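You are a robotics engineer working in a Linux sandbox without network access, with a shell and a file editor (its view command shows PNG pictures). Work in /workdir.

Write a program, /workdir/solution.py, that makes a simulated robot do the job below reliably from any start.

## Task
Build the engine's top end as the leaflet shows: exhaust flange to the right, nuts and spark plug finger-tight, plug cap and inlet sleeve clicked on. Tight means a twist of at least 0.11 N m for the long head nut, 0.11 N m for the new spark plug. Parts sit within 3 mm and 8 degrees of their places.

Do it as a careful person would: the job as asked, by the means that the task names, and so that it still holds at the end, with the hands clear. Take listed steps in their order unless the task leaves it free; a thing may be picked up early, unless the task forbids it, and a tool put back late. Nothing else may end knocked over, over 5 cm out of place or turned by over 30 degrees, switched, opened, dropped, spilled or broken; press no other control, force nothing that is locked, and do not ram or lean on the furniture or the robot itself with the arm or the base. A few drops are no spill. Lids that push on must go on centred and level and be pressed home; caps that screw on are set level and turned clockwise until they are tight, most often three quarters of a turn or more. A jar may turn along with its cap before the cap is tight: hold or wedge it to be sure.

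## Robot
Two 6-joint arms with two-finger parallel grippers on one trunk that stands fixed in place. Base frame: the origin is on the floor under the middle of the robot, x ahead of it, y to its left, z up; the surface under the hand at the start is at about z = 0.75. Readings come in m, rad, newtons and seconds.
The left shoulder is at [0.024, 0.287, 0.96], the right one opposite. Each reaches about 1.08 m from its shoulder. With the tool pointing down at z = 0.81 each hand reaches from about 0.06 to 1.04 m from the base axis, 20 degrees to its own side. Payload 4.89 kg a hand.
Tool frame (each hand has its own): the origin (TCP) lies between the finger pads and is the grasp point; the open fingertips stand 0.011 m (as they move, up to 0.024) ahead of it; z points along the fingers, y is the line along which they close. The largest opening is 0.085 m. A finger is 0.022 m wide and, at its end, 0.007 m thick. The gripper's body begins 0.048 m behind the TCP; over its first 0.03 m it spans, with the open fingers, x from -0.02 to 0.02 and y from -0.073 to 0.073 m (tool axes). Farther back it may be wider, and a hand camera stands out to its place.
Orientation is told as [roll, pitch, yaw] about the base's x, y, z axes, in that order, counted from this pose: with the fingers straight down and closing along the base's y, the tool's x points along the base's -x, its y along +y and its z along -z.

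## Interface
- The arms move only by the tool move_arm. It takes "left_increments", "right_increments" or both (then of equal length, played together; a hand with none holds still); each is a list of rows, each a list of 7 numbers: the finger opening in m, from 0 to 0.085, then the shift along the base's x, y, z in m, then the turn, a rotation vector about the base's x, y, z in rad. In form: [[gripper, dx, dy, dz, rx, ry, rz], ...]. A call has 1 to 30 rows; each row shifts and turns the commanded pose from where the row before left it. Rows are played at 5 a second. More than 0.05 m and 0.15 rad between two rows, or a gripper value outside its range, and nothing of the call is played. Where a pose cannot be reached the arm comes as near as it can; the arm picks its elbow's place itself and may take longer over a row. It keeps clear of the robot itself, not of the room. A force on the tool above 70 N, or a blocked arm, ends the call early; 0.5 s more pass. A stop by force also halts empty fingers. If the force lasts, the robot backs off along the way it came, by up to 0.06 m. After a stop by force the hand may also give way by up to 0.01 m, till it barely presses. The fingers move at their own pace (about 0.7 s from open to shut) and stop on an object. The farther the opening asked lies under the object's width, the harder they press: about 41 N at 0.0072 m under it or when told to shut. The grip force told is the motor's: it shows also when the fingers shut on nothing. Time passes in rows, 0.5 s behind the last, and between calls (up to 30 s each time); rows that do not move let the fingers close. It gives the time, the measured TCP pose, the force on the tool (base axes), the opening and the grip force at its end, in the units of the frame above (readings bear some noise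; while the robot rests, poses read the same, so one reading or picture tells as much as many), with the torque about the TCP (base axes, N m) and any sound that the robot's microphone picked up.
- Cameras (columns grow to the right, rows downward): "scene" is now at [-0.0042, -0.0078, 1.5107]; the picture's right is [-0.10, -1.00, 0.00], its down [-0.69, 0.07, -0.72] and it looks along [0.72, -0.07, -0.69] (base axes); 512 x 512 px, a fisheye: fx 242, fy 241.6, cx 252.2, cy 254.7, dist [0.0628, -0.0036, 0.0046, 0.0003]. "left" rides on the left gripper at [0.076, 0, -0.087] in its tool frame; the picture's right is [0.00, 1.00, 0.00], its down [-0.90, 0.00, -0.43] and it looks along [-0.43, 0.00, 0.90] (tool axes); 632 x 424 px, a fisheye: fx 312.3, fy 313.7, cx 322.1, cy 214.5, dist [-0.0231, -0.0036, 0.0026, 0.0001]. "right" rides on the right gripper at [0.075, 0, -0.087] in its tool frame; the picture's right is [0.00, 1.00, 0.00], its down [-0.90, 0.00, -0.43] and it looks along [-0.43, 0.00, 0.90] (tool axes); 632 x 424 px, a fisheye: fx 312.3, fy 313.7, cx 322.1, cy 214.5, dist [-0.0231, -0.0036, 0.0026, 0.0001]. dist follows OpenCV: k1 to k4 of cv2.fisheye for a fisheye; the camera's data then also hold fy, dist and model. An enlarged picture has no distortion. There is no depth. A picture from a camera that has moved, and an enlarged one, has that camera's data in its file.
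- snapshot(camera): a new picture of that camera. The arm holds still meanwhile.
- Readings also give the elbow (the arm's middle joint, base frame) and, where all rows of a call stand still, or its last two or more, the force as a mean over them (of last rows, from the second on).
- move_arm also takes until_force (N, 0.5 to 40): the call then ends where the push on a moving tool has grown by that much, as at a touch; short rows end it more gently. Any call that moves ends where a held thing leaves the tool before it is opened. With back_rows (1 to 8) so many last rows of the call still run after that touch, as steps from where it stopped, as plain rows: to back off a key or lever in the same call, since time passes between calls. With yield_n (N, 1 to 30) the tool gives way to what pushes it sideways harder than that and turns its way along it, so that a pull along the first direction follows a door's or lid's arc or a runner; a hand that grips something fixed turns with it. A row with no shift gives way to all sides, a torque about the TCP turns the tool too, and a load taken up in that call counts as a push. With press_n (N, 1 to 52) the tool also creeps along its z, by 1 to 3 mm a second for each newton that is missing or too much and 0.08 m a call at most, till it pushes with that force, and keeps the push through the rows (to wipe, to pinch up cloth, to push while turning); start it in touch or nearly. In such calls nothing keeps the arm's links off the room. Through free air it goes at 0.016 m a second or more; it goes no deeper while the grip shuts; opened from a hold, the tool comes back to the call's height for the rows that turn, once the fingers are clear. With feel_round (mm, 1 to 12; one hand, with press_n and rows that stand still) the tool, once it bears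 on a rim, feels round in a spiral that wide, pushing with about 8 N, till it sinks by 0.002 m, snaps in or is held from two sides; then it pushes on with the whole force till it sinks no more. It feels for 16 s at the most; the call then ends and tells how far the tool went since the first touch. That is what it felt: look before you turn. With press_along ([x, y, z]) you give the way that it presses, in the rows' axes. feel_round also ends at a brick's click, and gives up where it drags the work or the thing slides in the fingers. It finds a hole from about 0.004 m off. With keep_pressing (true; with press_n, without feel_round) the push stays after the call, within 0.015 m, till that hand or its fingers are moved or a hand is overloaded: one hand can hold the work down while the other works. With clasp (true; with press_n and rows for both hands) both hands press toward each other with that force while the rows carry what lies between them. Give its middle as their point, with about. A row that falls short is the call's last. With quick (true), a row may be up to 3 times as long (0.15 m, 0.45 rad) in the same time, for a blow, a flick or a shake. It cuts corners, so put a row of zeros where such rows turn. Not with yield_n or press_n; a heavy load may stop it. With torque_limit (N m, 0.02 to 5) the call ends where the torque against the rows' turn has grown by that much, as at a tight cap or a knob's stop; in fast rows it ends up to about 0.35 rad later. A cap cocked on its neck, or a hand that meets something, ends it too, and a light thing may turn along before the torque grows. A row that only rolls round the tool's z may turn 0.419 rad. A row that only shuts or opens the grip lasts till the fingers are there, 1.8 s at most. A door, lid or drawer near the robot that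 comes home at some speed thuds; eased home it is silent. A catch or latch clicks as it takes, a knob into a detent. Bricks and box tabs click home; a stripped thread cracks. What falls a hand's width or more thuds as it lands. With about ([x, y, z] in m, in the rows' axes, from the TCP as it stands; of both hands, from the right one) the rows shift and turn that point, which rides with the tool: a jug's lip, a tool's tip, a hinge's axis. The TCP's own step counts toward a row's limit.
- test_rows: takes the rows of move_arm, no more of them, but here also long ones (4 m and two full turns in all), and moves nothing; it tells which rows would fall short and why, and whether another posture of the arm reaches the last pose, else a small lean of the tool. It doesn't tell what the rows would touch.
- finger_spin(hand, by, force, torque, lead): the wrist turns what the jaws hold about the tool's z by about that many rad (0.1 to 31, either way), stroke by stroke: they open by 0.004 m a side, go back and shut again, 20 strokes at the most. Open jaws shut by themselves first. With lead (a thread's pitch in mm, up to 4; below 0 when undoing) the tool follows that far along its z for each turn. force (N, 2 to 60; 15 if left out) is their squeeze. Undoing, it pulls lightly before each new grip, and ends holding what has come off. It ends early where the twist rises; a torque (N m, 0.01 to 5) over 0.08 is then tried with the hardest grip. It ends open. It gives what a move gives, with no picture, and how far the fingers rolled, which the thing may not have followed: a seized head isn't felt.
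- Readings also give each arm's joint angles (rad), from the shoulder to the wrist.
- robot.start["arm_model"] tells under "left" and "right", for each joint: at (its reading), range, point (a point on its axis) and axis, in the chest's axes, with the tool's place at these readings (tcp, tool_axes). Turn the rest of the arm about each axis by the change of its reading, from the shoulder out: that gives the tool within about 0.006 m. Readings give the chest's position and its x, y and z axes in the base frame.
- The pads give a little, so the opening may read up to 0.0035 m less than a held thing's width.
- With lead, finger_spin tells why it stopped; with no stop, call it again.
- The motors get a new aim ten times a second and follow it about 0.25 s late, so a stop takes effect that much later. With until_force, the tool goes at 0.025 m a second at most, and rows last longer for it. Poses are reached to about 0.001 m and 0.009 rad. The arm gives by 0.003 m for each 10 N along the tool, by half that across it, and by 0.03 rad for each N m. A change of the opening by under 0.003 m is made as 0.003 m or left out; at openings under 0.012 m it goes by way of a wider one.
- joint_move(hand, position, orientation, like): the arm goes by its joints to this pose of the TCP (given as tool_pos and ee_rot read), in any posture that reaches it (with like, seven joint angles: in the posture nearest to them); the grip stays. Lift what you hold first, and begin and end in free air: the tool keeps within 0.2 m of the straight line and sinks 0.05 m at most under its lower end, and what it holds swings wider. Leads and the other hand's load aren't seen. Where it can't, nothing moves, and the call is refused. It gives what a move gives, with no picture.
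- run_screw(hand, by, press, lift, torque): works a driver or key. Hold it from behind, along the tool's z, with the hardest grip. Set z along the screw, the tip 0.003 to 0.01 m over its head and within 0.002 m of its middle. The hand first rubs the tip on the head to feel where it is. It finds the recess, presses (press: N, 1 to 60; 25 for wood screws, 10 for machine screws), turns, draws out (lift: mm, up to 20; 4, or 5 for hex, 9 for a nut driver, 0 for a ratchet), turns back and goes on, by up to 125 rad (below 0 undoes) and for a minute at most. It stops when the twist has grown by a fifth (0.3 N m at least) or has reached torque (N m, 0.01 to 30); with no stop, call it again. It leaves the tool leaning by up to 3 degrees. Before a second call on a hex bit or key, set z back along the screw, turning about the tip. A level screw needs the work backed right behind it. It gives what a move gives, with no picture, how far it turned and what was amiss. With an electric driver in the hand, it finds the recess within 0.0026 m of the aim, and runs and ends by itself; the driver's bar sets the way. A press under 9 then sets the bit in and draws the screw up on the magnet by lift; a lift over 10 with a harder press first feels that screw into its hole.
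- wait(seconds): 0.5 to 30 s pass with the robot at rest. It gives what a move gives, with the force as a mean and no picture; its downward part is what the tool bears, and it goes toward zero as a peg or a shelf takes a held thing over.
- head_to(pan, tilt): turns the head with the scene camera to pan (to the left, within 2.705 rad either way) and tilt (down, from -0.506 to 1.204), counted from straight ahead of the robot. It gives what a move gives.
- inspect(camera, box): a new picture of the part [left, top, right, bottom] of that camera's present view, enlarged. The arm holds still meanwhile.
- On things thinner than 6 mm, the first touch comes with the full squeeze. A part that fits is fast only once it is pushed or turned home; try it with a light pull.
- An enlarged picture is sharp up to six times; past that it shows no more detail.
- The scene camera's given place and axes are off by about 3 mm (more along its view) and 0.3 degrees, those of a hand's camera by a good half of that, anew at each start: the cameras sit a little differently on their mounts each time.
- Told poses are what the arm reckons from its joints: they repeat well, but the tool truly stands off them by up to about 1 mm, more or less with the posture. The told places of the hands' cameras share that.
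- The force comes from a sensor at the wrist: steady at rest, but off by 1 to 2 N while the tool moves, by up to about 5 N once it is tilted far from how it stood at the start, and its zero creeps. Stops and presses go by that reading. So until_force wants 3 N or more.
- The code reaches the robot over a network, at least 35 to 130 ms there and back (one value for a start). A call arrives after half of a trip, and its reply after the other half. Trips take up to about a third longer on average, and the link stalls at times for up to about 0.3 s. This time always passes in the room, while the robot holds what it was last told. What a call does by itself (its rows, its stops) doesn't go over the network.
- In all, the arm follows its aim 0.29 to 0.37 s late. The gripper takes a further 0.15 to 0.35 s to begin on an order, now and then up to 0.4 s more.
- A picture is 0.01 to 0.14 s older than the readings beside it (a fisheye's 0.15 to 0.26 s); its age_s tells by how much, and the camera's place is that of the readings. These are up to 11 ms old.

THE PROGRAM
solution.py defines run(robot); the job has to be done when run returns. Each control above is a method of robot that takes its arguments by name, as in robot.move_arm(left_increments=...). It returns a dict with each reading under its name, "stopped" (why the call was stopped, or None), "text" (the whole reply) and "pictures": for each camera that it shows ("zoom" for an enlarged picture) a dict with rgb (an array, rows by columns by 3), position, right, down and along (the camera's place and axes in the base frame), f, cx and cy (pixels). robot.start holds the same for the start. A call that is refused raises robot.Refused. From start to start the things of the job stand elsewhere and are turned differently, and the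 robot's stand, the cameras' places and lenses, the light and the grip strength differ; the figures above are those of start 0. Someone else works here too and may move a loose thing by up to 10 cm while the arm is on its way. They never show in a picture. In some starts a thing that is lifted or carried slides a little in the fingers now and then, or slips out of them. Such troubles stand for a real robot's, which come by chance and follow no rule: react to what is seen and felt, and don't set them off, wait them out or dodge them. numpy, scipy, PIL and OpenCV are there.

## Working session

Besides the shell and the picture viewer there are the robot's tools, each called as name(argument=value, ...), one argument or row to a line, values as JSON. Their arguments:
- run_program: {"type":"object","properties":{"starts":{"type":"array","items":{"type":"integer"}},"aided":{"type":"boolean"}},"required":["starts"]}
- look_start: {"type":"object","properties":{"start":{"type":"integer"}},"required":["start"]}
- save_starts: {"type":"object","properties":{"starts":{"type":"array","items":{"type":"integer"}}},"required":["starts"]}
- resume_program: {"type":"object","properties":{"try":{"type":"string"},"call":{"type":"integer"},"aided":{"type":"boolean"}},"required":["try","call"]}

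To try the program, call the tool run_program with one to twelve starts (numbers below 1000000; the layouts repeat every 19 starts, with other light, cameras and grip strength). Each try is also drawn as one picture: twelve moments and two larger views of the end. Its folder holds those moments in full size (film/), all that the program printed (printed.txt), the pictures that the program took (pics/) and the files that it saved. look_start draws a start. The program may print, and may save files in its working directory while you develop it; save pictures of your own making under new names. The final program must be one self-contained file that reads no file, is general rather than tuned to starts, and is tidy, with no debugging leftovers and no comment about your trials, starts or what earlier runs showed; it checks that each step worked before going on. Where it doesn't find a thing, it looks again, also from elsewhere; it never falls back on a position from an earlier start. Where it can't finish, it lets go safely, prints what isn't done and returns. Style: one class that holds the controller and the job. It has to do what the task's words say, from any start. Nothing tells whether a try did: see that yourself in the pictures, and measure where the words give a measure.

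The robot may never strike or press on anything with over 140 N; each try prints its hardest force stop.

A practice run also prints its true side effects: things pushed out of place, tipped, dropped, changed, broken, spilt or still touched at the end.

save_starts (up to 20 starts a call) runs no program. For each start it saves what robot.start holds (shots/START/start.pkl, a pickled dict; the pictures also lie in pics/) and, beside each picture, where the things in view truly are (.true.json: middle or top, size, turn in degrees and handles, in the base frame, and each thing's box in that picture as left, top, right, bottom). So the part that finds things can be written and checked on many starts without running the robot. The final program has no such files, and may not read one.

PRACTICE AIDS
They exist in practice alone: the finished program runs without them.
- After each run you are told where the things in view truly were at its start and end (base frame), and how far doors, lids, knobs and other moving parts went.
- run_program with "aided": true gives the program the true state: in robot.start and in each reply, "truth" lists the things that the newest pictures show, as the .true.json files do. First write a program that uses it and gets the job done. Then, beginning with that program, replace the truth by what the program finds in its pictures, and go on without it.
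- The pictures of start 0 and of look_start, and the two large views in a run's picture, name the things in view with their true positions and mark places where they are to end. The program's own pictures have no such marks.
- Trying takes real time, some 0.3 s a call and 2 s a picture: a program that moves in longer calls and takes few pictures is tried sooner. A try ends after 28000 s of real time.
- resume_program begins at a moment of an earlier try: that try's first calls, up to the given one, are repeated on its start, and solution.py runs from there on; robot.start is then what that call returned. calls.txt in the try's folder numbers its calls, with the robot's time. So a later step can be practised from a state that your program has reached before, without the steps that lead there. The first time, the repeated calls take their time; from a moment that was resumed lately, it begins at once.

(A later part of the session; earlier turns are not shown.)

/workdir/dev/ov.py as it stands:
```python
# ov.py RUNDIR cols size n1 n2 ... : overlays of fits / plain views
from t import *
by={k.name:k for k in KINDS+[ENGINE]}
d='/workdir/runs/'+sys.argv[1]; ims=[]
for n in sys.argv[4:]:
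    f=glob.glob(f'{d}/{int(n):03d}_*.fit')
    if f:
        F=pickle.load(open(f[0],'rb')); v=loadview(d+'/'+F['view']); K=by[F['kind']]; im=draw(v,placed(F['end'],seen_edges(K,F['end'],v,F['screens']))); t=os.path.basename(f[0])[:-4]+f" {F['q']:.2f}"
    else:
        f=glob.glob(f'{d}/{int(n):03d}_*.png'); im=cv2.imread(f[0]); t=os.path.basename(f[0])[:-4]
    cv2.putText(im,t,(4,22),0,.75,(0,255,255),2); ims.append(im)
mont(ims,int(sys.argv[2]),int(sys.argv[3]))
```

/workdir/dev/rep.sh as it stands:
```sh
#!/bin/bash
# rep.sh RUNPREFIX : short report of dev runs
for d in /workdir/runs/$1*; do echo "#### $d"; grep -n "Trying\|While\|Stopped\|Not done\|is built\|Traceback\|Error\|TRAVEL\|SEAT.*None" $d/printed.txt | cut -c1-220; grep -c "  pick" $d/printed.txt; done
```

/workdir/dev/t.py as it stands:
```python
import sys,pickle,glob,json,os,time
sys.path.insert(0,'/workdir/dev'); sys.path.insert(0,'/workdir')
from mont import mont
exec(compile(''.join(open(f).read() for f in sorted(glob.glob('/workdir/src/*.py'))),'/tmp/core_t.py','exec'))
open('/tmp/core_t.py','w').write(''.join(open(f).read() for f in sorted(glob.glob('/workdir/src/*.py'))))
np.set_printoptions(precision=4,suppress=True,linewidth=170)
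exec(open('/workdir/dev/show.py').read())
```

run_program(
  starts=[23,26,5,10],
)

```text
start 23: the program ran to its end; ended at 877 s after 390 calls; force stops 1, the hardest at 70 N; side effects: none; picture: runs/027_start23/film.png
truly, at the start (base frame, m): green foot gasket middle [0.805, 0.215, 0.763], turned -90.0 degrees; cylinder barrel middle [0.697, 0.062, 0.785], turned -75.0 degrees; copper head gasket middle [0.683, 0.214, 0.763], turned -89.0 degrees; cylinder head middle [0.84, 0.075, 0.765], turned 1.0 degrees; hollow dowel middle [0.773, -0.449, 0.758], turned -127.0 degrees; hollow dowel middle [0.841, -0.271, 0.758], turned 63.0 degrees; head washer middle [0.743, -0.268, 0.763], turned -90.0 degrees; head washer middle [0.651, -0.268, 0.763], turned -90.0 degrees; head washer middle [0.693, -0.268, 0.763], turned -92.0 degrees; head washer middle [0.789, -0.268, 0.763], turned -90.0 degrees; long head nut middle [0.66, -0.374, 0.756], turned -165.0 degrees; long head nut middle [0.722, -0.333, 0.762], turned -82.0 degrees; long head nut middle [0.842, -0.315, 0.756], turned -44.0 degrees; long head nut middle [0.79, -0.363, 0.756], turned -98.0 degrees; new spark plug middle [0.711, -0.436, 0.76], turned -88.0 degrees; red plug cap middle [0.885, -0.395, 0.76], turned -5.0 degrees
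truly, at the end (base frame, m): green foot gasket middle [0.776, -0.119, 0.799], turned -90.0 degrees; cylinder barrel middle [0.775, -0.127, 0.834], turned -90.0 degrees; copper head gasket middle [0.775, -0.12, 0.87], turned -91.0 degrees; cylinder head middle [0.775, -0.12, 0.886], turned -90.0 degrees; hollow dowel middle [0.743, -0.087, 0.806], turned 8.0 degrees; hollow dowel middle [0.808, -0.152, 0.806], turned 60.0 degrees; head washer middle [0.807, -0.087, 0.888], turned -45.0 degrees; head washer middle [0.742, -0.152, 0.888], turned 38.0 degrees; head washer middle [0.743, -0.087, 0.888], turned -137.0 degrees; head washer middle [0.788, -0.281, 0.757], turned -75.0 degrees; long head nut middle [0.66, -0.374, 0.756], turned -165.0 degrees; long head nut middle [0.722, -0.333, 0.762], turned -82.0 degrees; long head nut middle [0.842, -0.315, 0.756], turned -44.0 degrees; long head nut middle [0.79, -0.363, 0.756], turned -98.0 degrees; new spark plug middle [0.712, -0.436, 0.76], turned -88.0 degrees; red plug cap middle [0.885, -0.395, 0.76], turned -5.0 degrees
-0.2] gap 18.5/39.7 stops so far: 1, the hardest at 70 N
    fit 118_washer_check_grip q 0.65 d [ 0.  -0.1  0.1] t [-0.   0.1 -0. ]
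 622.1 #299 r jaws 23.5: tcp [-33.3 -33.6 173.8] part [-32.4 -33.1 148.3] F [-0.7 -0.8 -0.4] gap 24.1/0.1 stops so far: 1, the hardest at 70 N
    fit 119_engine_engine_in q 0.61 d [-0.3 -0.6 -0. ] t [-0.  0.  0.]
    fit 120_washer_fit_in_seat q 0.61 d [0.  0.9 0.3] t [-0.1  0.2 -0. ]
    fit 121_washer_fit_in_seat q 0.54 d [-0.5  0.2 -1.6] t [-0.1  0.  -0. ]
    fit 122_washer_fit_in_seat q 0.45 d [-0.7 -0.8 -6.5] t [ 0.1 -0.1 -0. ]
    fit 123_washer_fit_in_seat q 0.27 d [ 0.1 -0.5 -2.2] t [-0. -0.  0.]
  SEAT head washer (array([0. , 0.9, 0.3]), np.float64(0.2))
STATE n9 call 302 clock 625.1
===== 9 head washer
    stock 124 at [-80. -60.] + nut[51, -191]1.2 nut[59, -183]1.1 -
    stock 125 at [100. -60.] + - nut[51, -191]1.2 nut[59, -183]1.1
    stock 126 at [ 101. -260.] + -
    stock 127 at [ -79. -260.] + nut[0, -243]1.4 - nut[-118, -240]1.4 nut[-59, -201]1.1
    stock 128 at [ -78. -460.] + -
    stock 129 at [ 102. -460.] + -
    stock 130 at [ 99. 170.] + -
    stock 131 at [ 98. 330.] + -
    stock 132 at [-82. 330.] + -
    stock 133 at [-81. 170.] + -
    stock 134 at [ -99. -210.] + -
    stock 135 at [-100.  -10.] + -
    stock 136 at [120.  -9.] + -
    stock 137 at [ 121. -209.] + - nut[0, -241]1.4
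    stock 138 at [ 122. -409.] + -
    stock 139 at [ -98. -410.] + -
    stock 140 at [-101.  220.] + -
    stock 141 at [-102.  380.] + -
    stock 142 at [118. 381.] + -
    stock 143 at [119. 221.] + -
    stock 144 at [-120.  -61.] + -
    stock 145 at [-119. -261.] + -
    stock 146 at [-118. -461.] + -
    stock 147 at [ 142. -459.] + -
    stock 148 at [ 141. -259.] + washer[13, -161]0.8 -
    stock 149 at [140. -59.] + - washer[13, -161]0.8
    stock 150 at [139. 171.] + -
    stock 151 at [138. 331.] + -
    stock 152 at [-122.  329.] + -
    stock 153 at [-121.  169.] + -
    stock 154 at [-139. -211.] + nut[0, -236]1.3 -
    stock 155 at [-140.  -11.] + -
    stock 156 at [160.  -9.] + -
    stock 157 at [ 161. -209.] + nut[26, -236]1.2 -
    stock 158 at [ 162. -409.] + -
    stock 159 at [-138. -411.] + -
    stock 160 at [-141.  219.] + -
    stock 161 at [-142.  379.] + -
    stock 162 at [158. 381.] + -
    stock 163 at [159. 221.] + -
Stopped: no head washer can be found.
Not done: head washer, long head nut, long head nut, long head nut, long head nut, new spark plug, red plug cap, inlet sleeve.

start 26: the program ran to its end; ended at 2168 s after 710 calls; force stops 0; side effects: none; picture: runs/027_start26/film.png
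truly, at the start (base frame, m): green foot gasket middle [0.855, 0.215, 0.763], turned -90.0 degrees; cylinder barrel middle [0.739, 0.031, 0.785], turned -81.0 degrees; copper head gasket middle [0.732, 0.215, 0.763], turned -90.0 degrees; cylinder head middle [0.89, 0.055, 0.765], turned 27.0 degrees; hollow dowel middle [0.956, -0.238, 0.758], turned 120.0 degrees; hollow dowel middle [0.667, -0.318, 0.758], turned -25.0 degrees; head washer middle [0.793, -0.268, 0.763], turned -90.0 degrees; head washer middle [0.701, -0.268, 0.763], turned -90.0 degrees; head washer middle [0.747, -0.268, 0.763], turned -90.0 degrees; head washer middle [0.839, -0.268, 0.763], turned -90.0 degrees; long head nut middle [0.726, -0.359, 0.756], turned 1.0 degrees; long head nut middle [0.773, -0.315, 0.756], turned -67.0 degrees; long head nut middle [0.923, -0.327, 0.756], turned 163.0 degrees; long head nut middle [0.88, -0.364, 0.756], turned -130.0 degrees; new spark plug middle [0.741, -0.451, 0.759], turned -169.0 degrees; red plug cap middle [0.939, -0.383, 0.76], turned -57.0 degrees
truly, at the end (base frame, m): green foot gasket middle [0.825, -0.12, 0.799], turned -91.0 degrees; cylinder barrel middle [0.825, -0.127, 0.834], turned -91.0 degrees; copper head gasket middle [0.824, -0.12, 0.87], turned -90.0 degrees; cylinder head middle [0.825, -0.12, 0.886], turned 89.0 degrees; hollow dowel middle [0.793, -0.088, 0.806], turned 99.0 degrees; head washer middle [0.857, -0.153, 0.888], turned -134.0 degrees; head washer middle [0.793, -0.087, 0.888], turned -135.0 degrees; head washer middle [0.858, -0.088, 0.888], turned -42.0 degrees; long head nut middle [0.792, -0.153, 0.901], turned -84.0 degrees; long head nut middle [0.792, -0.088, 0.901], turned 68.0 degrees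; long head nut middle [0.857, -0.153, 0.901], turned 70.0 degrees; long head nut middle [0.857, -0.088, 0.901], turned -108.0 degrees; new spark plug middle [0.825, -0.12, 0.912], turned -85.0 degrees; red plug cap middle [0.825, -0.12, 0.942], turned -71.0 degrees; inlet sleeve middle [0.743, -0.12, 0.81], turned -161.0 degrees
.7 -0. ] t [ 0.  -0.  -0.1]
    fit 314_cap_fit_in_seat q 0.75 d [0.3 0.1 0. ] t [-0.1 -0.6 -0. ]
  SEAT red plug cap (array([0.5, 0.1, 0. ]), np.float64(0.6))
STATE n16 call 677 clock 2111.7
===== 16 inlet sleeve
    stock 315 at [ -24. -364.] + -
    fit 316_sleeve_measure q 0.88 d [ 0.3 -0.4  0.1] t [-0. -0.  0.]
    fit 317_sleeve_measure q 0.54 d [ 1.3 -0.8 -0. ] t [ 0. -0.  0.]
  pick inlet sleeve right at [ -25.4 -363.7   16.1] lean 7 w 35/44 cost 0.3 -> seat
    fit 318_sleeve_measure q 0.84 d [-0.2  0.4  0.1] t [-0. -0. -0.]
2124.3 #684 r until_force=6: tcp [ -27.5 -363.    36.6] F [ 0.5 -0.3 -0.4] gap 44.3/0.2 
2127.4 #686 r jaws 29.0: tcp [ -27.4 -363.    37. ] F [ 0.5 -0.4  0.6] gap 30.9/3.6 
    fit 319_sleeve_check_grip q 0.40 d [-0.   0.5  0.1] t [ 0.  -0.4 -0. ]
    fit 320_sleeve_check_grip q 0.47 d [-0.1  1.4  0.7] t [-0.  -1.3  0. ]
    fit 321_sleeve_check_grip q 0.48 d [0.2 1.5 0.1] t [-0.2 -1.3  0.2]
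    fit 322_engine_engine_in q 0.93 d [-0.1  1.   0. ] t [ 0.  0. -0.]
    fit 323_sleeve_check_grip q 0.64 d [ 0.1 -1.8 -0.1] t [-0.   0.9  0. ]
2142.4 #695 r settled [-0.1 -0.1  0. ]: tcp [-84.    0.5  93.3] part [-82.2   0.7  55.9] F [ 0.2 -0.4 -0.7] gap 34.9/21.1 
2145.2 #696 r until_force=5: tcp [-83.8   0.6  82. ] part [-82.    0.8  44.6] F [ 0.6 -0.6  0.4] gap 34.9/21.3 stopped in row 10 (right hand): FORCE
    fit 324_sleeve_check_grip q 0.67 d [ 0.2  0.1 -0.4] t [-0.  -0.1  0. ]
2147.3 #698 r jaws 39.9: tcp [-83.8   0.5  82. ] part [-82.2   0.8  45. ] F [ 0.  -0.6 -0.3] gap 39.9/0.0 
    fit 325_engine_engine_in q 1.00 d [-1.2  0.8 -0.2] t [ 0. -0. -0.]
    fit 326_sleeve_fit_in_seat q 0.65 d [1.7 0.1 1.1] t [-0.2 -0.2  0. ]
    fit 327_sleeve_fit_in_seat q 0.72 d [0.6 0.1 0.4] t [-0.2 -0.6 -0. ]
  SEAT inlet sleeve (array([0.8, 0.1, 4.4]), np.float64(0.6))
2155.7 #703 r until_force=4: tcp [-82.2   0.  100.5] F [ 0.2 -0.3  1. ] gap 23.1/0.0 stopped in row 9 (right hand): FORCE
2157.5 #704 r press_n=15: tcp [-82.1   0.2 100.3] F [-3.3 -1.6 14.3] gap 23.1/0.5 
2159.3 #705 r press_n=28: tcp [-82.5   0.4  99.4] F [-8.3 -2.4 26.3] gap 23.9/2.7 heard: snap
2160.8 #706 r press_n=1: tcp [-82.5   0.1  99.6] F [-0.4 -0.2  0.6] gap 23.1/0.1 
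    fit 328_engine_engine_in q 1.00 d [-1.3  0.8 -0.1] t [ 0.  0. -0.]
    fit 329_sleeve_fit_in_seat q 0.63 d [1.1 0.1 0.6] t [-0.1 -0.2 -0. ]
    fit 330_sleeve_fit_in_seat q 0.68 d [ 0.2  0.1 -0.6] t [-0.1 -0.6 -0. ]
  SEAT inlet sleeve (array([0.3, 0. , 3.4]), np.float64(0.6))
The top end is built.

start 5: the program ran to its end; ended at 1009 s after 457 calls; force stops 0; side effects: none; picture: runs/027_start5/film.png
truly, at the start (base frame, m): green foot gasket middle [0.805, 0.215, 0.763], turned -90.0 degrees; cylinder barrel middle [0.69, 0.047, 0.785], turned -94.0 degrees; copper head gasket middle [0.682, 0.215, 0.763], turned -90.0 degrees; cylinder head middle [0.839, 0.05, 0.765], turned -19.0 degrees; hollow dowel middle [0.857, -0.312, 0.758], turned -47.0 degrees; hollow dowel middle [0.655, -0.514, 0.758], turned 158.0 degrees; head washer middle [0.743, -0.268, 0.763], turned -90.0 degrees; head washer middle [0.651, -0.268, 0.763], turned -90.0 degrees; head washer middle [0.697, -0.268, 0.763], turned -90.0 degrees; head washer middle [0.789, -0.268, 0.763], turned -90.0 degrees; long head nut middle [0.635, -0.188, 0.756], turned -81.0 degrees; long head nut middle [0.838, -0.402, 0.756], turned 163.0 degrees; long head nut middle [0.888, -0.209, 0.756], turned -26.0 degrees; long head nut middle [0.753, -0.362, 0.756], turned -139.0 degrees; new spark plug middle [0.629, -0.438, 0.76], turned 136.0 degrees; red plug cap middle [0.693, -0.332, 0.76], turned -167.0 degrees
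truly, at the end (base frame, m): green foot gasket middle [0.775, -0.12, 0.799], turned -90.0 degrees; cylinder barrel middle [0.775, -0.127, 0.834], turned -90.0 degrees; copper head gasket middle [0.775, -0.12, 0.87], turned -90.0 degrees; cylinder head middle [0.775, -0.12, 0.886], turned 90.0 degrees; hollow dowel middle [0.743, -0.088, 0.806], turned 142.0 degrees; hollow dowel middle [0.807, -0.153, 0.806], turned -107.0 degrees; head washer middle [0.742, -0.152, 0.888], turned -45.0 degrees; head washer middle [0.807, -0.087, 0.888], turned -45.0 degrees; head washer middle [0.743, -0.087, 0.888], turned 50.0 degrees; head washer middle [0.778, -0.239, 0.759], turned 90.0 degrees; long head nut middle [0.635, -0.188, 0.756], turned -81.0 degrees; long head nut middle [0.838, -0.402, 0.756], turned 163.0 degrees; long head nut middle [0.888, -0.209, 0.756], turned -26.0 degrees; long head nut middle [0.753, -0.362, 0.756], turned -139.0 degrees; new spark plug middle [0.629, -0.438, 0.76], turned 136.0 degrees; red plug cap middle [0.693, -0.332, 0.76], turned -167.0 degrees
 26.7] F [-0.3  0.3  3. ] gap 5.9/0.1 
Trying again: the fingers did not close on the head washer.
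 735.7 #354 r jaws 22.0: tcp [  14.7 -111.2   24.6] F [ 0.8  0.4 -0.5] gap 22.0/0.1 
    stock 160 at [  14. -116.] + -
    fit 161_washer_measure q 0.62 d [-0.4 -0.5 -0. ] t [ 0.  0. -0.]
  pick head washer right at [  13.5 -115.5    1.2] lean 0 w 19/28 cost 1.3 -> seat
    fit 162_washer_measure q 0.81 d [ 0.4 -0.4 -0. ] t [ 0. -0.  0.]
 749.3 #362 r until_force=6: tcp [  14.2 -122.3   24. ] F [ 0.4  0.6 -0.3] gap 27.9/0.1 
 752.4 #364 r jaws 7.0: tcp [  14.  -122.4   25.7] F [0.2 0.4 3.3] gap 6.5/0.1 
Trying again: the fingers did not close on the head washer.
 755.2 #366 r jaws 22.0: tcp [  14.3 -122.2   23.7] F [ 0.4  0.4 -0.2] gap 22.3/0.0 
    stock 163 at [  14. -116.] + - washer[14, -116]2.0
    stock 164 at [100. -60.] + -
    stock 165 at [-80. -60.] + -
    stock 166 at [ -80. -260.] + nut[48, -285]1.2 nut[52, -274]1.1 - nut[54, -266]1.3
    stock 167 at [ 100. -260.] + - nut[48, -285]1.2 nut[52, -274]1.1
    stock 168 at [ 100. -460.] + -
    stock 169 at [ -80. -460.] + -
    stock 170 at [-80. 170.] + -
    stock 171 at [-80. 330.] + -
    stock 172 at [100. 330.] + -
    stock 173 at [100. 170.] + -
    stock 174 at [ 120. -210.] + -
    stock 175 at [120. -10.] + -
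    stock 176 at [-100.  -10.] + -
    stock 177 at [-100. -210.] + -
    stock 178 at [-100. -410.] + -
    stock 179 at [ 120. -410.] + -
    stock 180 at [120. 220.] + -
    stock 181 at [120. 380.] + -
    stock 182 at [-100.  380.] + -
    stock 183 at [-100.  220.] + -
    stock 184 at [140. -60.] + -
    stock 185 at [ 140. -260.] + -
    stock 186 at [ 140. -460.] + -
    stock 187 at [-120. -460.] + -
    stock 188 at [-120. -260.] + nut[-34, -245]1.0 -
    stock 189 at [-120.  -60.] + -
    stock 190 at [-120.  170.] + -
    stock 191 at [-120.  330.] + -
    stock 192 at [140. 330.] + -
    stock 193 at [140. 170.] + -
    stock 194 at [ 160. -210.] + nut[68, -265]1.4 -
    stock 195 at [ 160. -410.] + -
    stock 196 at [-140. -410.] + -
    stock 197 at [-140. -210.] + nut[-33, -232]1.5 - nut[-34, -245]1.0
    stock 198 at [-140.  -10.] + -
    stock 199 at [160. -10.] + -
    stock 200 at [160. 220.] + -
    stock 201 at [160. 380.] + -
    stock 202 at [-140.  380.] + -
    stock 203 at [-140.  220.] + -
Stopped: no head washer can be found.
Not done: head washer, long head nut, long head nut, long head nut, long head nut, new spark plug, red plug cap, inlet sleeve.

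start 10: the program ran to its end; ended at 2637 s after 860 calls; force stops 1, the hardest at 128 N; side effects: none; picture: runs/027_start10/film.png
truly, at the start (base frame, m): green foot gasket middle [0.855, 0.215, 0.763], turned -90.0 degrees; cylinder barrel middle [0.706, 0.081, 0.785], turned 167.0 degrees; copper head gasket middle [0.732, 0.215, 0.763], turned -90.0 degrees; cylinder head middle [0.898, 0.039, 0.765], turned -95.0 degrees; hollow dowel middle [0.779, -0.549, 0.758], turned -97.0 degrees; head washer middle [0.793, -0.268, 0.763], turned -90.0 degrees; head washer middle [0.701, -0.268, 0.763], turned -90.0 degrees; head washer middle [0.747, -0.268, 0.763], turned -90.0 degrees; head washer middle [0.839, -0.268, 0.763], turned -90.0 degrees; long head nut middle [0.66, -0.193, 0.756], turned -112.0 degrees; long head nut middle [0.727, -0.227, 0.756], turned 76.0 degrees; long head nut middle [0.905, -0.261, 0.756], turned -4.0 degrees; long head nut middle [0.778, -0.329, 0.756], turned 49.0 degrees; new spark plug middle [0.682, -0.35, 0.76], turned 87.0 degrees; red plug cap middle [0.847, -0.352, 0.76], turned -24.0 degrees; inlet sleeve middle [0.71, -0.412, 0.766], turned -161.0 degrees
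truly, at the end (base frame, m): green foot gasket middle [0.826, -0.12, 0.799], turned -90.0 degrees; cylinder barrel middle [0.825, -0.128, 0.834], turned -90.0 degrees; copper head gasket middle [0.825, -0.12, 0.87], turned -90.0 degrees; cylinder head middle [0.825, -0.12, 0.886], turned -89.0 degrees; hollow dowel middle [0.793, -0.088, 0.806], turned 24.0 degrees; head washer middle [0.793, -0.152, 0.888], turned -46.0 degrees; head washer middle [0.792, -0.088, 0.888], turned -134.0 degrees; head washer middle [0.857, -0.087, 0.888], turned -44.0 degrees; head washer middle [0.858, -0.152, 0.888], turned -136.0 degrees; long head nut middle [0.857, -0.088, 0.901], turned 50.0 degrees; long head nut middle [0.857, -0.153, 0.901], turned -113.0 degrees; long head nut middle [0.792, -0.088, 0.901], turned -113.0 degrees; long head nut middle [0.792, -0.153, 0.901], turned 76.0 degrees; new spark plug middle [0.825, -0.12, 0.912], turned -152.0 degrees; red plug cap middle [0.824, -0.12, 0.942], turned -73.0 degrees; inlet sleeve middle [0.743, -0.12, 0.81], turned -97.0 degrees
4 w 35/44 cost 0.7 -> seat
    fit 334_sleeve_measure q 0.78 d [-0.8  0.3  0.1] t [-0. -0.  0.]
2575.6 #834 r until_force=6: tcp [-123.5 -269.8   38.4] F [-0.1  0.8 -0.1] gap 44.5/0.0 stops so far: 1, the hardest at 128 N
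2578.8 #836 r jaws 29.0: tcp [-123.7 -269.7   38.6] F [-0.1  0.8  0.6] gap 30.7/3.6 stops so far: 1, the hardest at 128 N
    fit 335_sleeve_check_grip q 0.36 d [-0.4  0.3  0.1] t [ 0. -0. -0.]
    fit 336_sleeve_check_grip q 0.47 d [-0.4  1.4  0.4] t [-0.1 -1.1  0.1]
    fit 337_sleeve_check_grip q 0.49 d [-0.4  1.4  0.3] t [-0.3 -1.   0.5]
    fit 338_engine_engine_in q 0.88 d [ 0.2 -0.3  0. ] t [0. 0. 0.]
    fit 339_sleeve_check_grip q 0.74 d [-0.  -1.8 -0.5] t [-0.   0.6  0. ]
2594.1 #845 r settled [-0.1  0.5 -0.5]: tcp [-88.   -1.3  93.6] part [-81.9   0.   55.4] F [-0.9  0.7 -0.1] gap 34.8/18.6 stops so far: 1, the hardest at 128 N
2595.9 #846 r until_force=5: tcp [-88.   -1.6  90.6] part [-81.9  -0.3  52.4] F [-0.7  0.5 -0.5] gap 34.8/18.1 stops so far: 1, the hardest at 128 N | stopped in row 6 (right hand): FORCE
2613.8 #847 r press_n=8 feel_round=3: tcp [-87.9  -1.4  82.8] part [-81.6   0.4  44.6] F [-1.4 -3.3  6.1] gap 34.8/18.4 the right tool went since the first touch: [0.0003, 0.0, -0.0005] | stops so far: 1, the hardest at 128 N
    fit 340_sleeve_check_grip q 0.71 d [ 0.6  0.1 -0.5] t [ 0.   0.4 -0. ]
2616.5 #849 r jaws 39.8: tcp [-88.   -1.4  83. ] part [-82.5   0.3  45.1] F [-0.5  0.   0.3] gap 40.0/0.2 stops so far: 1, the hardest at 128 N
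    fit 341_engine_engine_in q 0.95 d [-0.9 -0.6 -0.1] t [-0. -0.  0.]
    fit 342_sleeve_fit_in_seat q 0.63 d [1.4 0.5 1. ] t [-0.1 -0.2  0. ]
    fit 343_sleeve_fit_in_seat q 0.71 d [0.1 0.4 0.7] t [-0.1 -0.6 -0. ]
  SEAT inlet sleeve (array([0.3, 0.4, 4.7]), np.float64(0.6))
2625.9 #854 r until_force=4: tcp [-83.2   0.7 100.8] F [-0.7  0.3  0.3] gap 23.1/0.2 stops so far: 1, the hardest at 128 N | stopped in row 8 (right hand): FORCE
2627.7 #855 r press_n=15: tcp [-83.2   0.8  99.7] F [-4.5 -0.4 13.4] gap 23.1/1.1 heard: snap | stops so far: 1, the hardest at 128 N
2629.2 #856 r press_n=1: tcp [-83.2   0.6  99.8] F [-1.1 -0.5  2.3] gap 23.1/1.0 stops so far: 1, the hardest at 128 N
    fit 344_engine_engine_in q 0.98 d [-0.8 -0.6  0. ] t [-0.  0. -0.]
    fit 345_sleeve_fit_in_seat q 0.63 d [1.1 0.1 0.6] t [-0.1 -0.2  0. ]
    fit 346_sleeve_fit_in_seat q 0.72 d [-0.1  0.2 -0. ] t [-0.1 -0.6 -0. ]
  SEAT inlet sleeve (array([0.1, 0.1, 4. ]), np.float64(0.6))
The top end is built.
```

```bash
/workdir/dev/rep.sh 027
```

```text
#### /workdir/runs/027_start10
116:Trying again: the fingers did not close on the copper head gasket.
137:Trying again: the copper head gasket has not come to stand ready.
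159:Trying again: the copper head gasket has not come to stand ready.
297:Trying again: the long head nut is not as it was seen.
374:Trying again: the long head nut is not as it was seen.
418:Trying again: the long head nut has left the fingers.
468:Trying again: the new spark plug is not as it was seen.
560:Trying again: the right arm stopped in row 29 (right hand): the force on the tool passed its limit at 128 N (the readings are from after the stop); the commanded pose is now the measured one.
592:The top end is built.
31
#### /workdir/runs/027_start23
185:Trying again: the fingers did not close on the head washer.
194:Trying again: the fingers did not close on the head washer.
261:Stopped: no head washer can be found.
262:Not done: head washer, long head nut, long head nut, long head nut, long head nut, new spark plug, red plug cap, inlet sleeve.
11
#### /workdir/runs/027_start26
63:Trying again: the left arm stopped in row 6 (left hand): the held thing left the tool; the commanded pose is now the measured one.
99:  SEAT green foot gasket None
403:Trying again: the new spark plug met no support.
417:Trying again: the new spark plug met no support.
527:The top end is built.
27
#### /workdir/runs/027_start5
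46:Trying again: the right arm stopped in row 5 (right hand): the held thing left the tool; the commanded pose is now the measured one.
211:Trying again: the right arm stopped in row 5 (right hand): the held thing left the tool; the commanded pose is now the measured one.
258:Trying again: the fingers did not close on the head washer.
266:Trying again: the fingers did not close on the head washer.
309:Stopped: no head washer can be found.
310:Not done: head washer, long head nut, long head nut, long head nut, long head nut, new spark plug, red plug cap, inlet sleeve.
14
```

```bash
cd /workdir; f(){ sed -n "$2" runs/027_start$1/printed.txt | grep -v "fit_in_seat" | sed 's/stops so far: 1, the hardest at [0-9]* N//' | cut -c1-200; }; echo "## 23"; f 23 176,202p; echo "## 10"; f 10 108,170p;  echo "## 10b"; f 10 550,572p
```

```text
## 23
STATE n8 call 247 clock 530.4
===== 8 head washer
    stock 102 at [-124. -149.] + -
    fit 103_washer_measure q 0.88 d [-0.4 -0.  -0.1] t [ 0.  0. -0.]
  pick head washer right at [-124.2 -149.1   13.1] lean 0 w 19/28 cost 0.6 -> seat
    fit 104_washer_measure q 0.91 d [-0.   0.9 -0.1] t [-0.  0. -0.]
 542.9 #254 r until_force=6: tcp [-130.5 -148.3   34.4] F [-0.8  0.6 -0.5] gap 27.9/0.1 
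 545.6 #256 r : tcp [-129.5 -148.9   35.4] F [-1.   0.2 -0.8] gap 6.0/0.0  | stopped in row 3 (right hand): the force on the tool passed its limit at 70 N (the readings are from after the stop)
 547.0 #257 r jaws 7.0: tcp [-129.9 -148.7   35.9] F [-0.5  0.7 -0.8] gap 6.0/0.1 
Trying again: the fingers did not close on the head washer.
 549.9 #259 r jaws 22.0: tcp [-129.8 -148.7   35.9] F [-0.8  0.4 -0.8] gap 22.0/0.1 
    stock 105 at [  14. -148.] + - nut[2, -237]1.3
    fit 106_washer_measure q 0.89 d [-0.2 -0.3 -0.1] t [-0.  0.  0.]
  pick head washer right at [  13.7 -148.7   13.1] lean 0 w 19/28 cost 0.7 -> seat
    fit 107_washer_measure q 0.89 d [-0.   0.5 -0.1] t [-0.  0. -0.]
 563.2 #267 r until_force=6: tcp [  20.1 -148.4   35.9] F [-1.1  0.4 -0.3] gap 27.6/0.1 
 567.3 #269 r : tcp [  20.7 -149.    37.7] F [-1.2  0.6  2.3] gap 6.8/0.2  | stopped in row 3 (right hand): the held thing left the tool
 568.7 #270 r jaws 7.0: tcp [  20.8 -149.3   37.7] F [-1.   0.5  1.9] gap 6.8/0.1 
Trying again: the fingers did not close on the head washer.
 571.9 #272 r jaws 22.0: tcp [  20.4 -150.5   36. ] F [-0.5  0.3 -0.7] gap 21.6/0.1 
    stock 108 at [  14. -149.] + - washer[14, -149]1.5
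    stock 109 at [-124. -149.] + nut[-120, -242]1.7 nut[-7, -236]1.3 washer[-124, -130]0.9 - washer[-124, -149]1.4
    stock 110 at [-124. -130.] + nut[-59, -201]1.1 - nut[-7, -236]1.3
    fit 111_washer_measure q 0.76 d [-0.2  0.3 -0.1] t [ 0.  0. -0.]
  pick head washer right at [-125.2 -130.4    1.1] lean 7 w 19/28 cost 1.2 -> seat
    fit 112_washer_measure q 0.58 d [ 0.4 -0.6  0.1] t [0. 0. 0.]
 597.3 #284 r until_force=6: tcp [-124.9 -121.9   25.5] F [-1.6  0.   3.7] gap 27.6/0.0 
## 10
    stock 065 at [-80. 330.] + gasket[-92, 338]1.5 -
    stock 066 at [-92. 338.] + -
    fit 067_gasket_measure q 1.00 d [-1.8 -1.4  1.2] t [0.  0.  2.7]
  pick copper head gasket left at [-91.7 336.6  14. ] lean 11 w 18/27 cost 0.8 -> seat
    fit 068_gasket_measure q 0.94 d [-0.1 -0.5  0.1] t [ 0. -0. -0.]
 414.3 #165 l until_force=6: tcp [-130.2  332.1   37.2] F [-0.7  0.8  1.3] gap 27.3/0.0 
 417.5 #167 l : tcp [-130.3  332.    39. ] F [-0.4  0.5  1.7] gap 15.1/0.1 stopped in row 3 (left hand): the held thing left the tool
 419.0 #168 l jaws 15.4: tcp [-130.2  332.    39. ] F [-0.5  0.5  1.5] gap 15.1/0.1 
Trying again: the fingers did not close on the copper head gasket.
 422.0 #170 l jaws 21.4: tcp [-130.1  332.    39. ] F [-0.6  0.5  0.8] gap 21.3/0.0 
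    stock 069 at [-92. 337.] + - gasket[-92, 337]1.2
    stock 070 at [-80. 330.] + gasket[-84, 334]1.4 -
    stock 071 at [-84. 334.] + - gasket[-84, 334]1.4
    stock 072 at [-80. 330.] + gasket[-84, 334]1.3 -
    stock 073 at [-84. 334.] + - gasket[-84, 334]1.3
    stock 074 at [-80. 330.] + gasket[-84, 334]1.6 -
    stock 075 at [-84. 334.] + - gasket[-84, 334]1.6
    stock 076 at [-80. 330.] + gasket[-84, 334]1.3 -
    stock 077 at [-84. 334.] + - gasket[-84, 334]1.3
    stock 078 at [-80. 330.] + gasket[-84, 334]1.4 -
    stock 079 at [-84. 334.] + - gasket[-84, 334]1.4
    stock 080 at [-80. 330.] + gasket[-84, 334]1.6 -
    stock 081 at [-84. 334.] + - gasket[-84, 334]1.6
    stock 082 at [-80. 330.] + gasket[-84, 334]1.4 -
    stock 083 at [-84. 334.] + - gasket[-84, 334]1.4
    stock 084 at [-80. 330.] + gasket[-84, 334]1.5 -
    stock 085 at [-84. 334.] + - gasket[-84, 334]1.5
    stock 086 at [-80. 330.] + gasket[-84, 334]1.5 -
    stock 087 at [-84. 334.] + - gasket[-84, 334]1.5
Trying again: the copper head gasket has not come to stand ready.
 582.9 #212 l jaws 90.3: tcp [-86.4 300.4 193.7] F [-0.8  0.8  0.9] gap 85.3/0.1 
    stock 088 at [-80. 330.] + gasket[-84, 334]1.5 -
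    stock 089 at [-84. 334.] + - gasket[-84, 334]1.5
    stock 090 at [-80. 330.] + gasket[-84, 334]1.7 -
    stock 091 at [-84. 334.] + - gasket[-84, 334]1.7
    stock 092 at [-80. 330.] + gasket[-84, 334]1.5 -
    stock 093 at [-84. 334.] + - gasket[-84, 334]1.5
    stock 094 at [-80. 330.] + gasket[-84, 334]1.6 -
    stock 095 at [-84. 334.] + - gasket[-84, 334]1.6
    stock 096 at [-80. 330.] + gasket[-84, 334]1.5 -
    stock 097 at [-84. 334.] + - gasket[-84, 334]1.5
    stock 098 at [-80. 330.] + gasket[-84, 334]1.2 -
    stock 099 at [-84. 334.] + - gasket[-84, 334]1.2
    stock 100 at [-80. 330.] + gasket[-84, 334]1.5 -
    stock 101 at [-84. 334.] + - gasket[-84, 334]1.5
    stock 102 at [-80. 330.] + gasket[-84, 334]1.4 -
    stock 103 at [-84. 334.] + - gasket[-84, 334]1.4
    stock 104 at [-80. 330.] + gasket[-84, 334]1.6 -
    stock 105 at [-84. 334.] + - gasket[-84, 334]1.6
    stock 106 at [-80. 330.] + gasket[-84, 334]1.4 -
    stock 107 at [-84. 334.] + - gasket[-84, 334]1.4
Trying again: the copper head gasket has not come to stand ready.
 740.5 #255 l jaws 90.3: tcp [-86.5 299.7 192.8] F [-0.8  1.1  0.9] gap 85.3/0.0 
    stock 108 at [-80. 330.] + gasket[-84, 334]1.4 -
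    stock 109 at [-84. 334.] + - gasket[-84, 334]1.4
    stock 110 at [-80. 330.] + gasket[-84, 334]1.5 -
    stock 111 at [-84. 334.] + - gasket[-84, 334]1.5
    stock 112 at [-80. 330.] + gasket[-84, 334]1.7 -
    stock 113 at [-84. 334.] + -
    fit 114_gasket_measure q 1.00 d [ 1.3 -2.1  1.5] t [-0.   0.  -0.3]
  pick copper head gasket left at [-86.7 331.9  14.2] lean 11 w 18/27 cost 0.8 -> seat
    fit 115_gasket_measure q 0.97 d [-0.1  0.6 -0.2] t [ 0. -0.  0.]
 797.4 #273 l until_force=6: tcp [-125.2  339.    33.9] F [-0.4  0.   0.6] gap 27.6/0.0 
## 10b
    fit 324_sleeve_measure q 0.92 d [-0.3  0.4  0.2] t [-0. -0. -0.]
    fit 325_sleeve_measure q 0.65 d [-0.4 -0.7 -0. ] t [-0. -0. -0.]
  pick inlet sleeve right at [-115.9 -291.6   16.2] lean 7 w 35/44 cost 0.3 -> seat
    fit 326_sleeve_measure q 0.83 d [ 0.1  1.  -0.1] t [-0.  0.  0.]
2522.4 #811 r until_force=6: tcp [-116.  -288.1   37. ] F [ 0.1  0.4 -0.4] gap 43.9/0.0 
2525.7 #813 r jaws 29.0: tcp [-116.1 -288.1   37.2] F [0.  0.1 0.3] gap 30.4/4.0 
    fit 327_sleeve_check_grip q 0.41 d [-1.3  0.2 -0.6] t [ 0.  -0.2 -0. ]
    fit 328_sleeve_check_grip q 0.44 d [-1.6  1.2  0.1] t [ 0.  -1.1 -0. ]
    fit 329_sleeve_check_grip q 0.69 d [-0.8 -0.2 -3.6] t [ -0.1 -34.9  -0.1]
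2538.3 #816 r : tcp [-105.7   -6.1  114.7] part [-110.9   -7.    82.4] F [-5.4 -0.1  1.4] gap 30.4/3.2 heard: pop |  | stopped in row 29 (right hand): the force on the tool passed its limit at 128 N (
Trying again: the right arm stopped in row 29 (right hand): the force on the tool passed its limit at 128 N (the readings are from after the stop); the commanded pose is now the measured one.
2554.4 #822 r until_force=3: tcp [-117.9 -299.1   42.9] part [-117.8 -290.4   11.3] F [-1.6 -0.6  0.8] gap 30.4/3.9  | stopped in row 14 (right hand): FORCE
2557.7 #824 r jaws 38.0: tcp [-118.1 -299.2   43.9] part [-118.  -290.5   12.3] F [-1.7 -0.5  0.4] gap 38.0/0.1 
    stock 330 at [-116. -291.] + sleeve[-118, -275]1.9 - sleeve[-116, -291]1.1
    stock 331 at [-118. -275.] + -
    fit 332_sleeve_measure q 0.91 d [-0.9 -0.3  0.2] t [-0. -0. -0.]
    fit 333_sleeve_measure q 0.66 d [-0.3 -1.3 -0. ] t [-0. -0. -0.]
  pick inlet sleeve right at [-118.4 -274.1   16.2] lean 14 w 35/44 cost 0.7 -> seat
    fit 334_sleeve_measure q 0.78 d [-0.8  0.3  0.1] t [-0. -0.  0.]
2575.6 #834 r until_force=6: tcp [-123.5 -269.8   38.4] F [-0.1  0.8 -0.1] gap 44.5/0.0 
2578.8 #836 r jaws 29.0: tcp [-123.7 -269.7   38.6] F [-0.1  0.8  0.6] gap 30.7/3.6 
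    fit 335_sleeve_check_grip q 0.36 d [-0.4  0.3  0.1] t [ 0. -0. -0.]
    fit 336_sleeve_check_grip q 0.47 d [-0.4  1.4  0.4] t [-0.1 -1.1  0.1]
```

```bash
cd /workdir && f(){ sed -n "$2" runs/027_start$1/printed.txt | grep -v "fit_in_seat" | sed 's/stops so far: 1, the hardest at [0-9]* N//; s/stopped in //' | cut -c1-170; }; echo "## 26"; f 26 57,104p; f 26 394,426p; echo "## 5"; f 5 40,58p; f 5 204,222p;  echo "## 10"; f 10 411,424p
```

```text
## 26
  pick green foot gasket left at [ 29.6 335.6  12.9] lean 11 w 18/27 cost 0.9 -> seat
    fit 033_gasket_measure q 0.91 d [ 1.1  0.3 -0.6] t [-0.  0.  0.]
 256.4 #101 l until_force=6: tcp [ -7.7 338.7  33.7] F [-0.1  1.4  0.4] gap 26.9/0.0 
 259.5 #103 l jaws 14.8: tcp [ -7.7 338.7  33.9] F [-0.4  1.3  1.1] gap 17.2/20.1 
    fit 034_gasket_check_grip q 0.64 d [0.5 0.8 0.1] t [-0.1 -1.1 -0.8]
 264.1 #106 l : tcp [-21.5 318.2 116.6] part [ 17.8 315.9  94.3] F [ 0.2  0.4 -0.1] gap 15.1/0.1 row 6 (left hand): the held thing left the tool
Trying again: the left arm row 6 (left hand): the held thing left the tool; the commanded pose is now the measured one.
 267.0 #108 l jaws 20.8: tcp [-21.6 318.1 116.5] part [ 17.6 315.8  94.1] F [0.  1.1 0.3] gap 21.2/0.1 
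    stock 035 at [100. 330.] + gasket[28, 342]2.6 -
    stock 036 at [ 28. 342.] + -
    fit 037_gasket_measure q 0.85 d [-0.5 -0.3  0.3] t [-0.  0.  0.]
  pick green foot gasket left at [ 27.1 341.8  13.1] lean 11 w 18/27 cost 0.9 -> seat
    fit 038_gasket_measure q 0.94 d [ 0.6  0.4 -0.3] t [0. 0. 0.]
 290.4 #118 l until_force=6: tcp [-13.4 338.3  32.1] F [0.1 0.4 0.7] gap 27.3/0.1 
 293.4 #120 l jaws 14.8: tcp [-13.5 338.3  32.3] F [0.1 0.2 0.9] gap 17.2/20.6 
    fit 039_gasket_check_grip q 0.75 d [-0.4 -1.4 -0.1] t [ 0.  -0.  -0.2]
    fit 040_engine_engine_in q 0.80 d [-0.1  0.4 -0.2] t [-0.  0.  0.]
    fit 041_gasket_check_grip q 0.91 d [-0.  -0.1  0.1] t [ 0.1  0.1 -0.1]
 309.8 #129 l settled [ 0.2 -0.1  0. ]: tcp [-39.3   1.1 176.2] part [  0.6   0.6 155.5] F [ 0.7 -0.6 -0.4] gap 17.2/19.9 
 313.4 #130 l until_force=5: tcp [-39.2   0.9 137.3] part [  0.7   0.4 116.6] F [-0.2 -0.2 -0.3] gap 17.2/19.7 
    fit 042_gasket_check_grip q 0.75 d [-0.  0.  0.] t [ 0.1 -0.1  0. ]
 315.5 #132 l jaws 37.2: tcp [-39.2   0.9 137.3] part [  0.7   0.4 116.6] F [-0.2 -0.3 -0.2] gap 37.2/0.1 
    fit 043_engine_engine_in q 0.65 d [-0.8 -0.2 -0.2] t [-0.  0. -0.]
    fit 063_engine_engine_in q 0.67 d [-0.5 -0.1 -0.1] t [-0.  0. -0.]
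    fit 083_engine_engine_in q 0.74 d [-0.5  0.3 -0.1] t [ 0.  0. -0.]
  SEAT green foot gasket None
 349.6 #143 r until_force=4: tcp [-52.4   0.1  71.7] F [0.8 0.  0.8] gap 0.0/24.9 row 4 (right hand): FORCE
    fit 103_engine_engine_in q 0.74 d [-0.7  0.1 -0.1] t [-0.  0. -0.]
  SEAT green foot gasket (array([-0.1, -0.7, -0.2]), np.float64(0.3))
STATE n3 call 147 clock 362.3
  pick new spark plug right at [ -85.2 -329.5   10.5] lean 1 w 66/75 cost 2.1 -> (array([-138.3, -276.6,   10.5]), 'L')
    fit 264_plug_measure q 0.48 d [-0.2 -0.  -0.3] t [-0.5 -4.1 -0.1]
    fit 265_plug_measure q 0.44 d [-0.  -0.2 -0. ] t [ 0.3 -0.4 -0.3]
1658.6 #521 r until_force=6: tcp [ -85.4 -327.9   24.5] F [-0.4 -0.2 -0.2] gap 75.2/0.1 
1661.7 #523 r jaws 54.0: tcp [ -85.3 -327.9   24.8] F [-0.2  0.   0.1] gap 65.9/34.7 
    fit 266_plug_check_grip q 0.50 d [-0.6  0.2 -0.2] t [ 0.1  0.5 -0.1]
    fit 267_plug_check_grip q 0.82 d [-3.  -0.1  3.1] t [ 0.1 -1.2 -0.3]
    fit 268_plug_check_grip q 0.78 d [-0.1  0.1  0.1] t [ 0.  -0.5 -0. ]
1673.6 #529 r until_force=3: tcp [-109.5 -257.    25.4] part [-137.4 -275.5    7.7] F [-0.6  0.2  2. ] gap 65.9/35.0 
Trying again: the new spark plug met no support.
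1687.1 #534 r until_force=3: tcp [ -86.9 -327.4   35.4] part [ -77.8 -361.4   21.3] F [ 1.4 -0.4  0.2] gap 65.9/34.4 row 18 (right hand): FORCE
1690.3 #536 r jaws 70.9: tcp [ -87.4 -327.1   36.6] part [ -78.3 -361.1   22.5] F [-0.3 -0.5 -0.7] gap 70.8/0.1 
    stock 269 at [ -85. -330.] + plugL[-77, -325]1.8 - plugL[-85, -330]1.1
    fit 270_plug_measure q 0.51 d [-0.   0.1 -0.9] t [ 1.1  1.6 -1.3]
  pick new spark plug right at [ -77.  -326.    10.5] lean 2 w 66/75 cost 2.2 -> (array([-106.2, -231.5,   10.5]), 'L')
    fit 271_plug_measure q 0.49 d [-0.4 -0.1  0.5] t [-0.3  2.5  0.3]
    fit 272_plug_measure q 0.53 d [-0.1  0.4  0. ] t [-0.  -3.3 -0.3]
1710.8 #545 r until_force=6: tcp [ -77.7 -325.6   24.8] F [-0.7 -0.7  0.1] gap 74.8/0.0 
1713.8 #547 r jaws 54.0: tcp [ -77.6 -325.6   25.2] F [-0.7 -0.5  0.5] gap 65.9/34.3 
    fit 273_plug_check_grip q 0.49 d [-0.4 -0.2 -0.2] t [-0.1 -0.1  0.1]
    fit 274_plug_check_grip q 0.76 d [-2.   0.4  2.1] t [-0.1 -1.2  0.3]
    fit 275_plug_check_grip q 0.80 d [-0.1 -0.2  0.2] t [-0.  -0.1  0. ]
1730.8 #554 r until_force=3: tcp [ -91.3 -261.2   25.3] part [-106.8 -231.7    7.8] F [-0.8 -0.5  0.3] gap 65.9/34.4 
Trying again: the new spark plug met no support.
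1751.1 #560 r until_force=3: tcp [ -76.3 -324.7   25.2] part [ -68.6 -356.9    7.4] F [-0.6 -0.5  2.4] gap 65.9/34.8 
1752.9 #561 r jaws 70.9: tcp [ -76.4 -324.7   24.2] part [ -68.7 -356.9    6.4] F [-0.5 -0.3 -0.3] gap 70.8/0.1 
    stock 276 at [ -77. -325.] + -
    fit 277_plug_measure q 0.52 d [-0.1  0.2  0.6] t [1.8 0.2 0.4]
  pick new spark plug right at [ -75.1 -324.7   10.4] lean 0 w 66/75 cost 2.7 -> (array([-118.3, -276.6,   10.5]), 'L')
    fit 278_plug_measure q 0.52 d [-0.3  0.  -0. ] t [ 0.   0.1 -0.2]
    fit 279_plug_measure q 0.57 d [-0.1  0.1 -0.9] t [-1.2 -2.2 -0.1]
1773.0 #570 r until_force=6: tcp [ -81.4 -327.    25. ] F [-0.6 -0.4 -0.2] gap 74.8/0.0 
1776.1 #572 r jaws 54.0: tcp [ -81.3 -327.    25.3] F [-0.8 -0.6  0.5] gap 65.9/34.7 
## 5
  pick hollow dowel right at [-120.  -394.7    8. ] lean 26 w 12/20 cost 0.8 -> seat
    fit 025_dowel_measure q 0.90 d [ 0.1  0.8 -0.1] t [-0.  0.  0.]
 193.7 #75 r until_force=6: tcp [-116.8 -405.3   28.9] F [ 1.2  0.5 -1.6] gap 20.5/0.0 
 196.5 #77 r jaws -0.5: tcp [-116.8 -405.3   29.1] F [ 1.   0.5 -1.7] gap 11.5/34.5 
    fit 026_dowel_check_grip q 0.86 d [-0.4 -0.  -0.2] t [-0.   0.2 -0. ]
 199.9 #80 r : tcp [-100.9 -369.2   72.2] part [-104.2 -358.4   43. ] F [ 0.8  0.7 -1.6] gap 0.0/28.1 row 5 (right hand): the held thing left the tool
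Trying again: the right arm row 5 (right hand): the held thing left the tool; the commanded pose is now the measured one.
 202.9 #82 r jaws 14.5: tcp [-100.9 -369.2   71.9] part [-104.2 -358.3   42.7] F [ 0.7  0.6 -2. ] gap 14.9/0.0 
    stock 027 at [ -80. -260.] + nut[48, -284]1.2 nut[52, -274]1.0 - nut[-7, -240]1.1
    stock 028 at [ 100. -260.] + - nut[48, -284]1.2 nut[52, -274]1.0
    stock 029 at [ 100. -460.] + -
    stock 030 at [ -80. -460.] + -
    stock 031 at [-80. -60.] + -
    stock 032 at [100. -60.] + -
    stock 033 at [100. 170.] + -
    stock 034 at [100. 330.] + -
    stock 035 at [-80. 330.] + -
    stock 036 at [-80. 170.] + -
    stock 037 at [-100. -410.] + dowelL[-112, -373]1.2 -
    stock 133 at [  16. -149.] + - nut[-34, -231]1.3
    fit 134_washer_measure q 0.64 d [-0.1  0.6 -0. ] t [-0. -0. -0.]
  pick head washer right at [  15.2 -148.1   13.2] lean 0 w 19/28 cost 0.6 -> seat
    fit 135_washer_measure q 0.86 d [-0.1 -0.  -0.1] t [-0.  0. -0.]
 631.6 #288 r until_force=6: tcp [   8.2 -148.6   34.9] F [0.1 0.5 0.1] gap 27.9/0.0 
 634.4 #290 r jaws 7.0: tcp [   8.3 -148.7   35.3] F [0.  0.4 0.8] gap 18.9/34.0 
 635.7 #291 r : tcp [   7.5 -148.5   62.3] part [  14.3 -148.    38.8] F [ 0.2  0.2 -0.2] gap 8.1/0.0 row 5 (right hand): the held thing left the tool
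Trying again: the right arm row 5 (right hand): the held thing left the tool; the commanded pose is now the measured one.
 638.5 #293 r jaws 22.0: tcp [   7.7 -148.5   62.2] part [  14.5 -148.    38.7] F [ 0.4  0.2 -0.6] gap 22.0/0.0 
    stock 136 at [ -78. -148.] + washer[15, -117]2.4 -
    fit 137_washer_measure q 0.61 d [-0.9 -0.1 -0.1] t [-0. -0.  0.]
  pick head washer right at [ -76.8 -148.    13.1] lean 0 w 19/28 cost 0.6 -> seat
    fit 138_washer_measure q 0.89 d [-0.4 -0.2 -0.2] t [0. 0. 0.]
 650.8 #301 r until_force=6: tcp [ -69.8 -148.    34.7] F [0.5 0.4 0.2] gap 27.6/0.1 
 653.8 #303 r jaws 7.0: tcp [ -69.7 -148.    34.9] F [-0.1  0.1  0.3] gap 18.9/34.4 
    fit 139_washer_check_grip q 0.96 d [-0.2 -0.   0. ] t [ 0.   0.3 -0. ]
    fit 140_engine_engine_in q 0.82 d [-0.1  1.1  0. ] t [-0. -0. -0.]
    fit 141_washer_check_grip q 0.89 d [-0.4  0.2 -0.1] t [-0.   0.5  0. ]
 670.6 #313 r settled [-0.5 -0.5 -0.2]: tcp [-37.7  37.6 178.5] part [-33.2  33.1 155.3] F [0.4 0.2 0. ] gap 18.9/34.9 
## 10
===== 13 long head nut
    stock 253 at [ -99. -109.] + -
    fit 254_nut_measure q 0.78 d [-0.1 -1.3  0.1] t [ 2. -0.  0.]
  pick long head nut right at [ -97.6 -107.6    6.4] lean 0 w 15/24 cost 2.3 -> (array([ -38. , -220. ,    6.5]), 'L')
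    fit 255_nut_measure q 0.70 d [-0.1 -0.1  0.5] t [ 0.1  0.  -0. ]
1859.3 #608 r until_force=6: tcp [ -98.8 -107.3   28.8] F [-0.3  0.4 -0.5] gap 23.7/0.0 
1863.1 #610 r jaws 3.0: tcp [ -98.5 -107.1   32.5] F [-2.3  0.2  8.4] gap 10.9/24.8 
Trying again: the long head nut has left the fingers.
1868.8 #613 r jaws 18.0: tcp [ -98.8 -106.9   56.3] part [ -86.8 -110.2   30.1] F [-0.5  0.2 -1.2] gap 17.9/0.0 
    stock 256 at [-80. -60.] + nutL[-98, -106]1.3 -
    stock 257 at [ -98. -106.] + -
    fit 258_nut_measure q 0.77 d [-0.   1.6 -0.1] t [ 1.6 -0.   0. ]
  pick long head nut right at [ -99.5 -106.5    6.5] lean 0 w 24/33 cost 2.6 -> (array([ -50. , -232. ,    6.5]), 'L')
    fit 259_nut_measure q 0.92 d [ 0.  -0.  -0.2] t [0.1 0.  0. ]
```

```bash
cd /workdir/dev && python3 ov.py 027_start10 5 380 65 66 67 68 69 71 114 115 328 329; cp /tmp/m.png /tmp/m1.png
```

```text
(no output)
```

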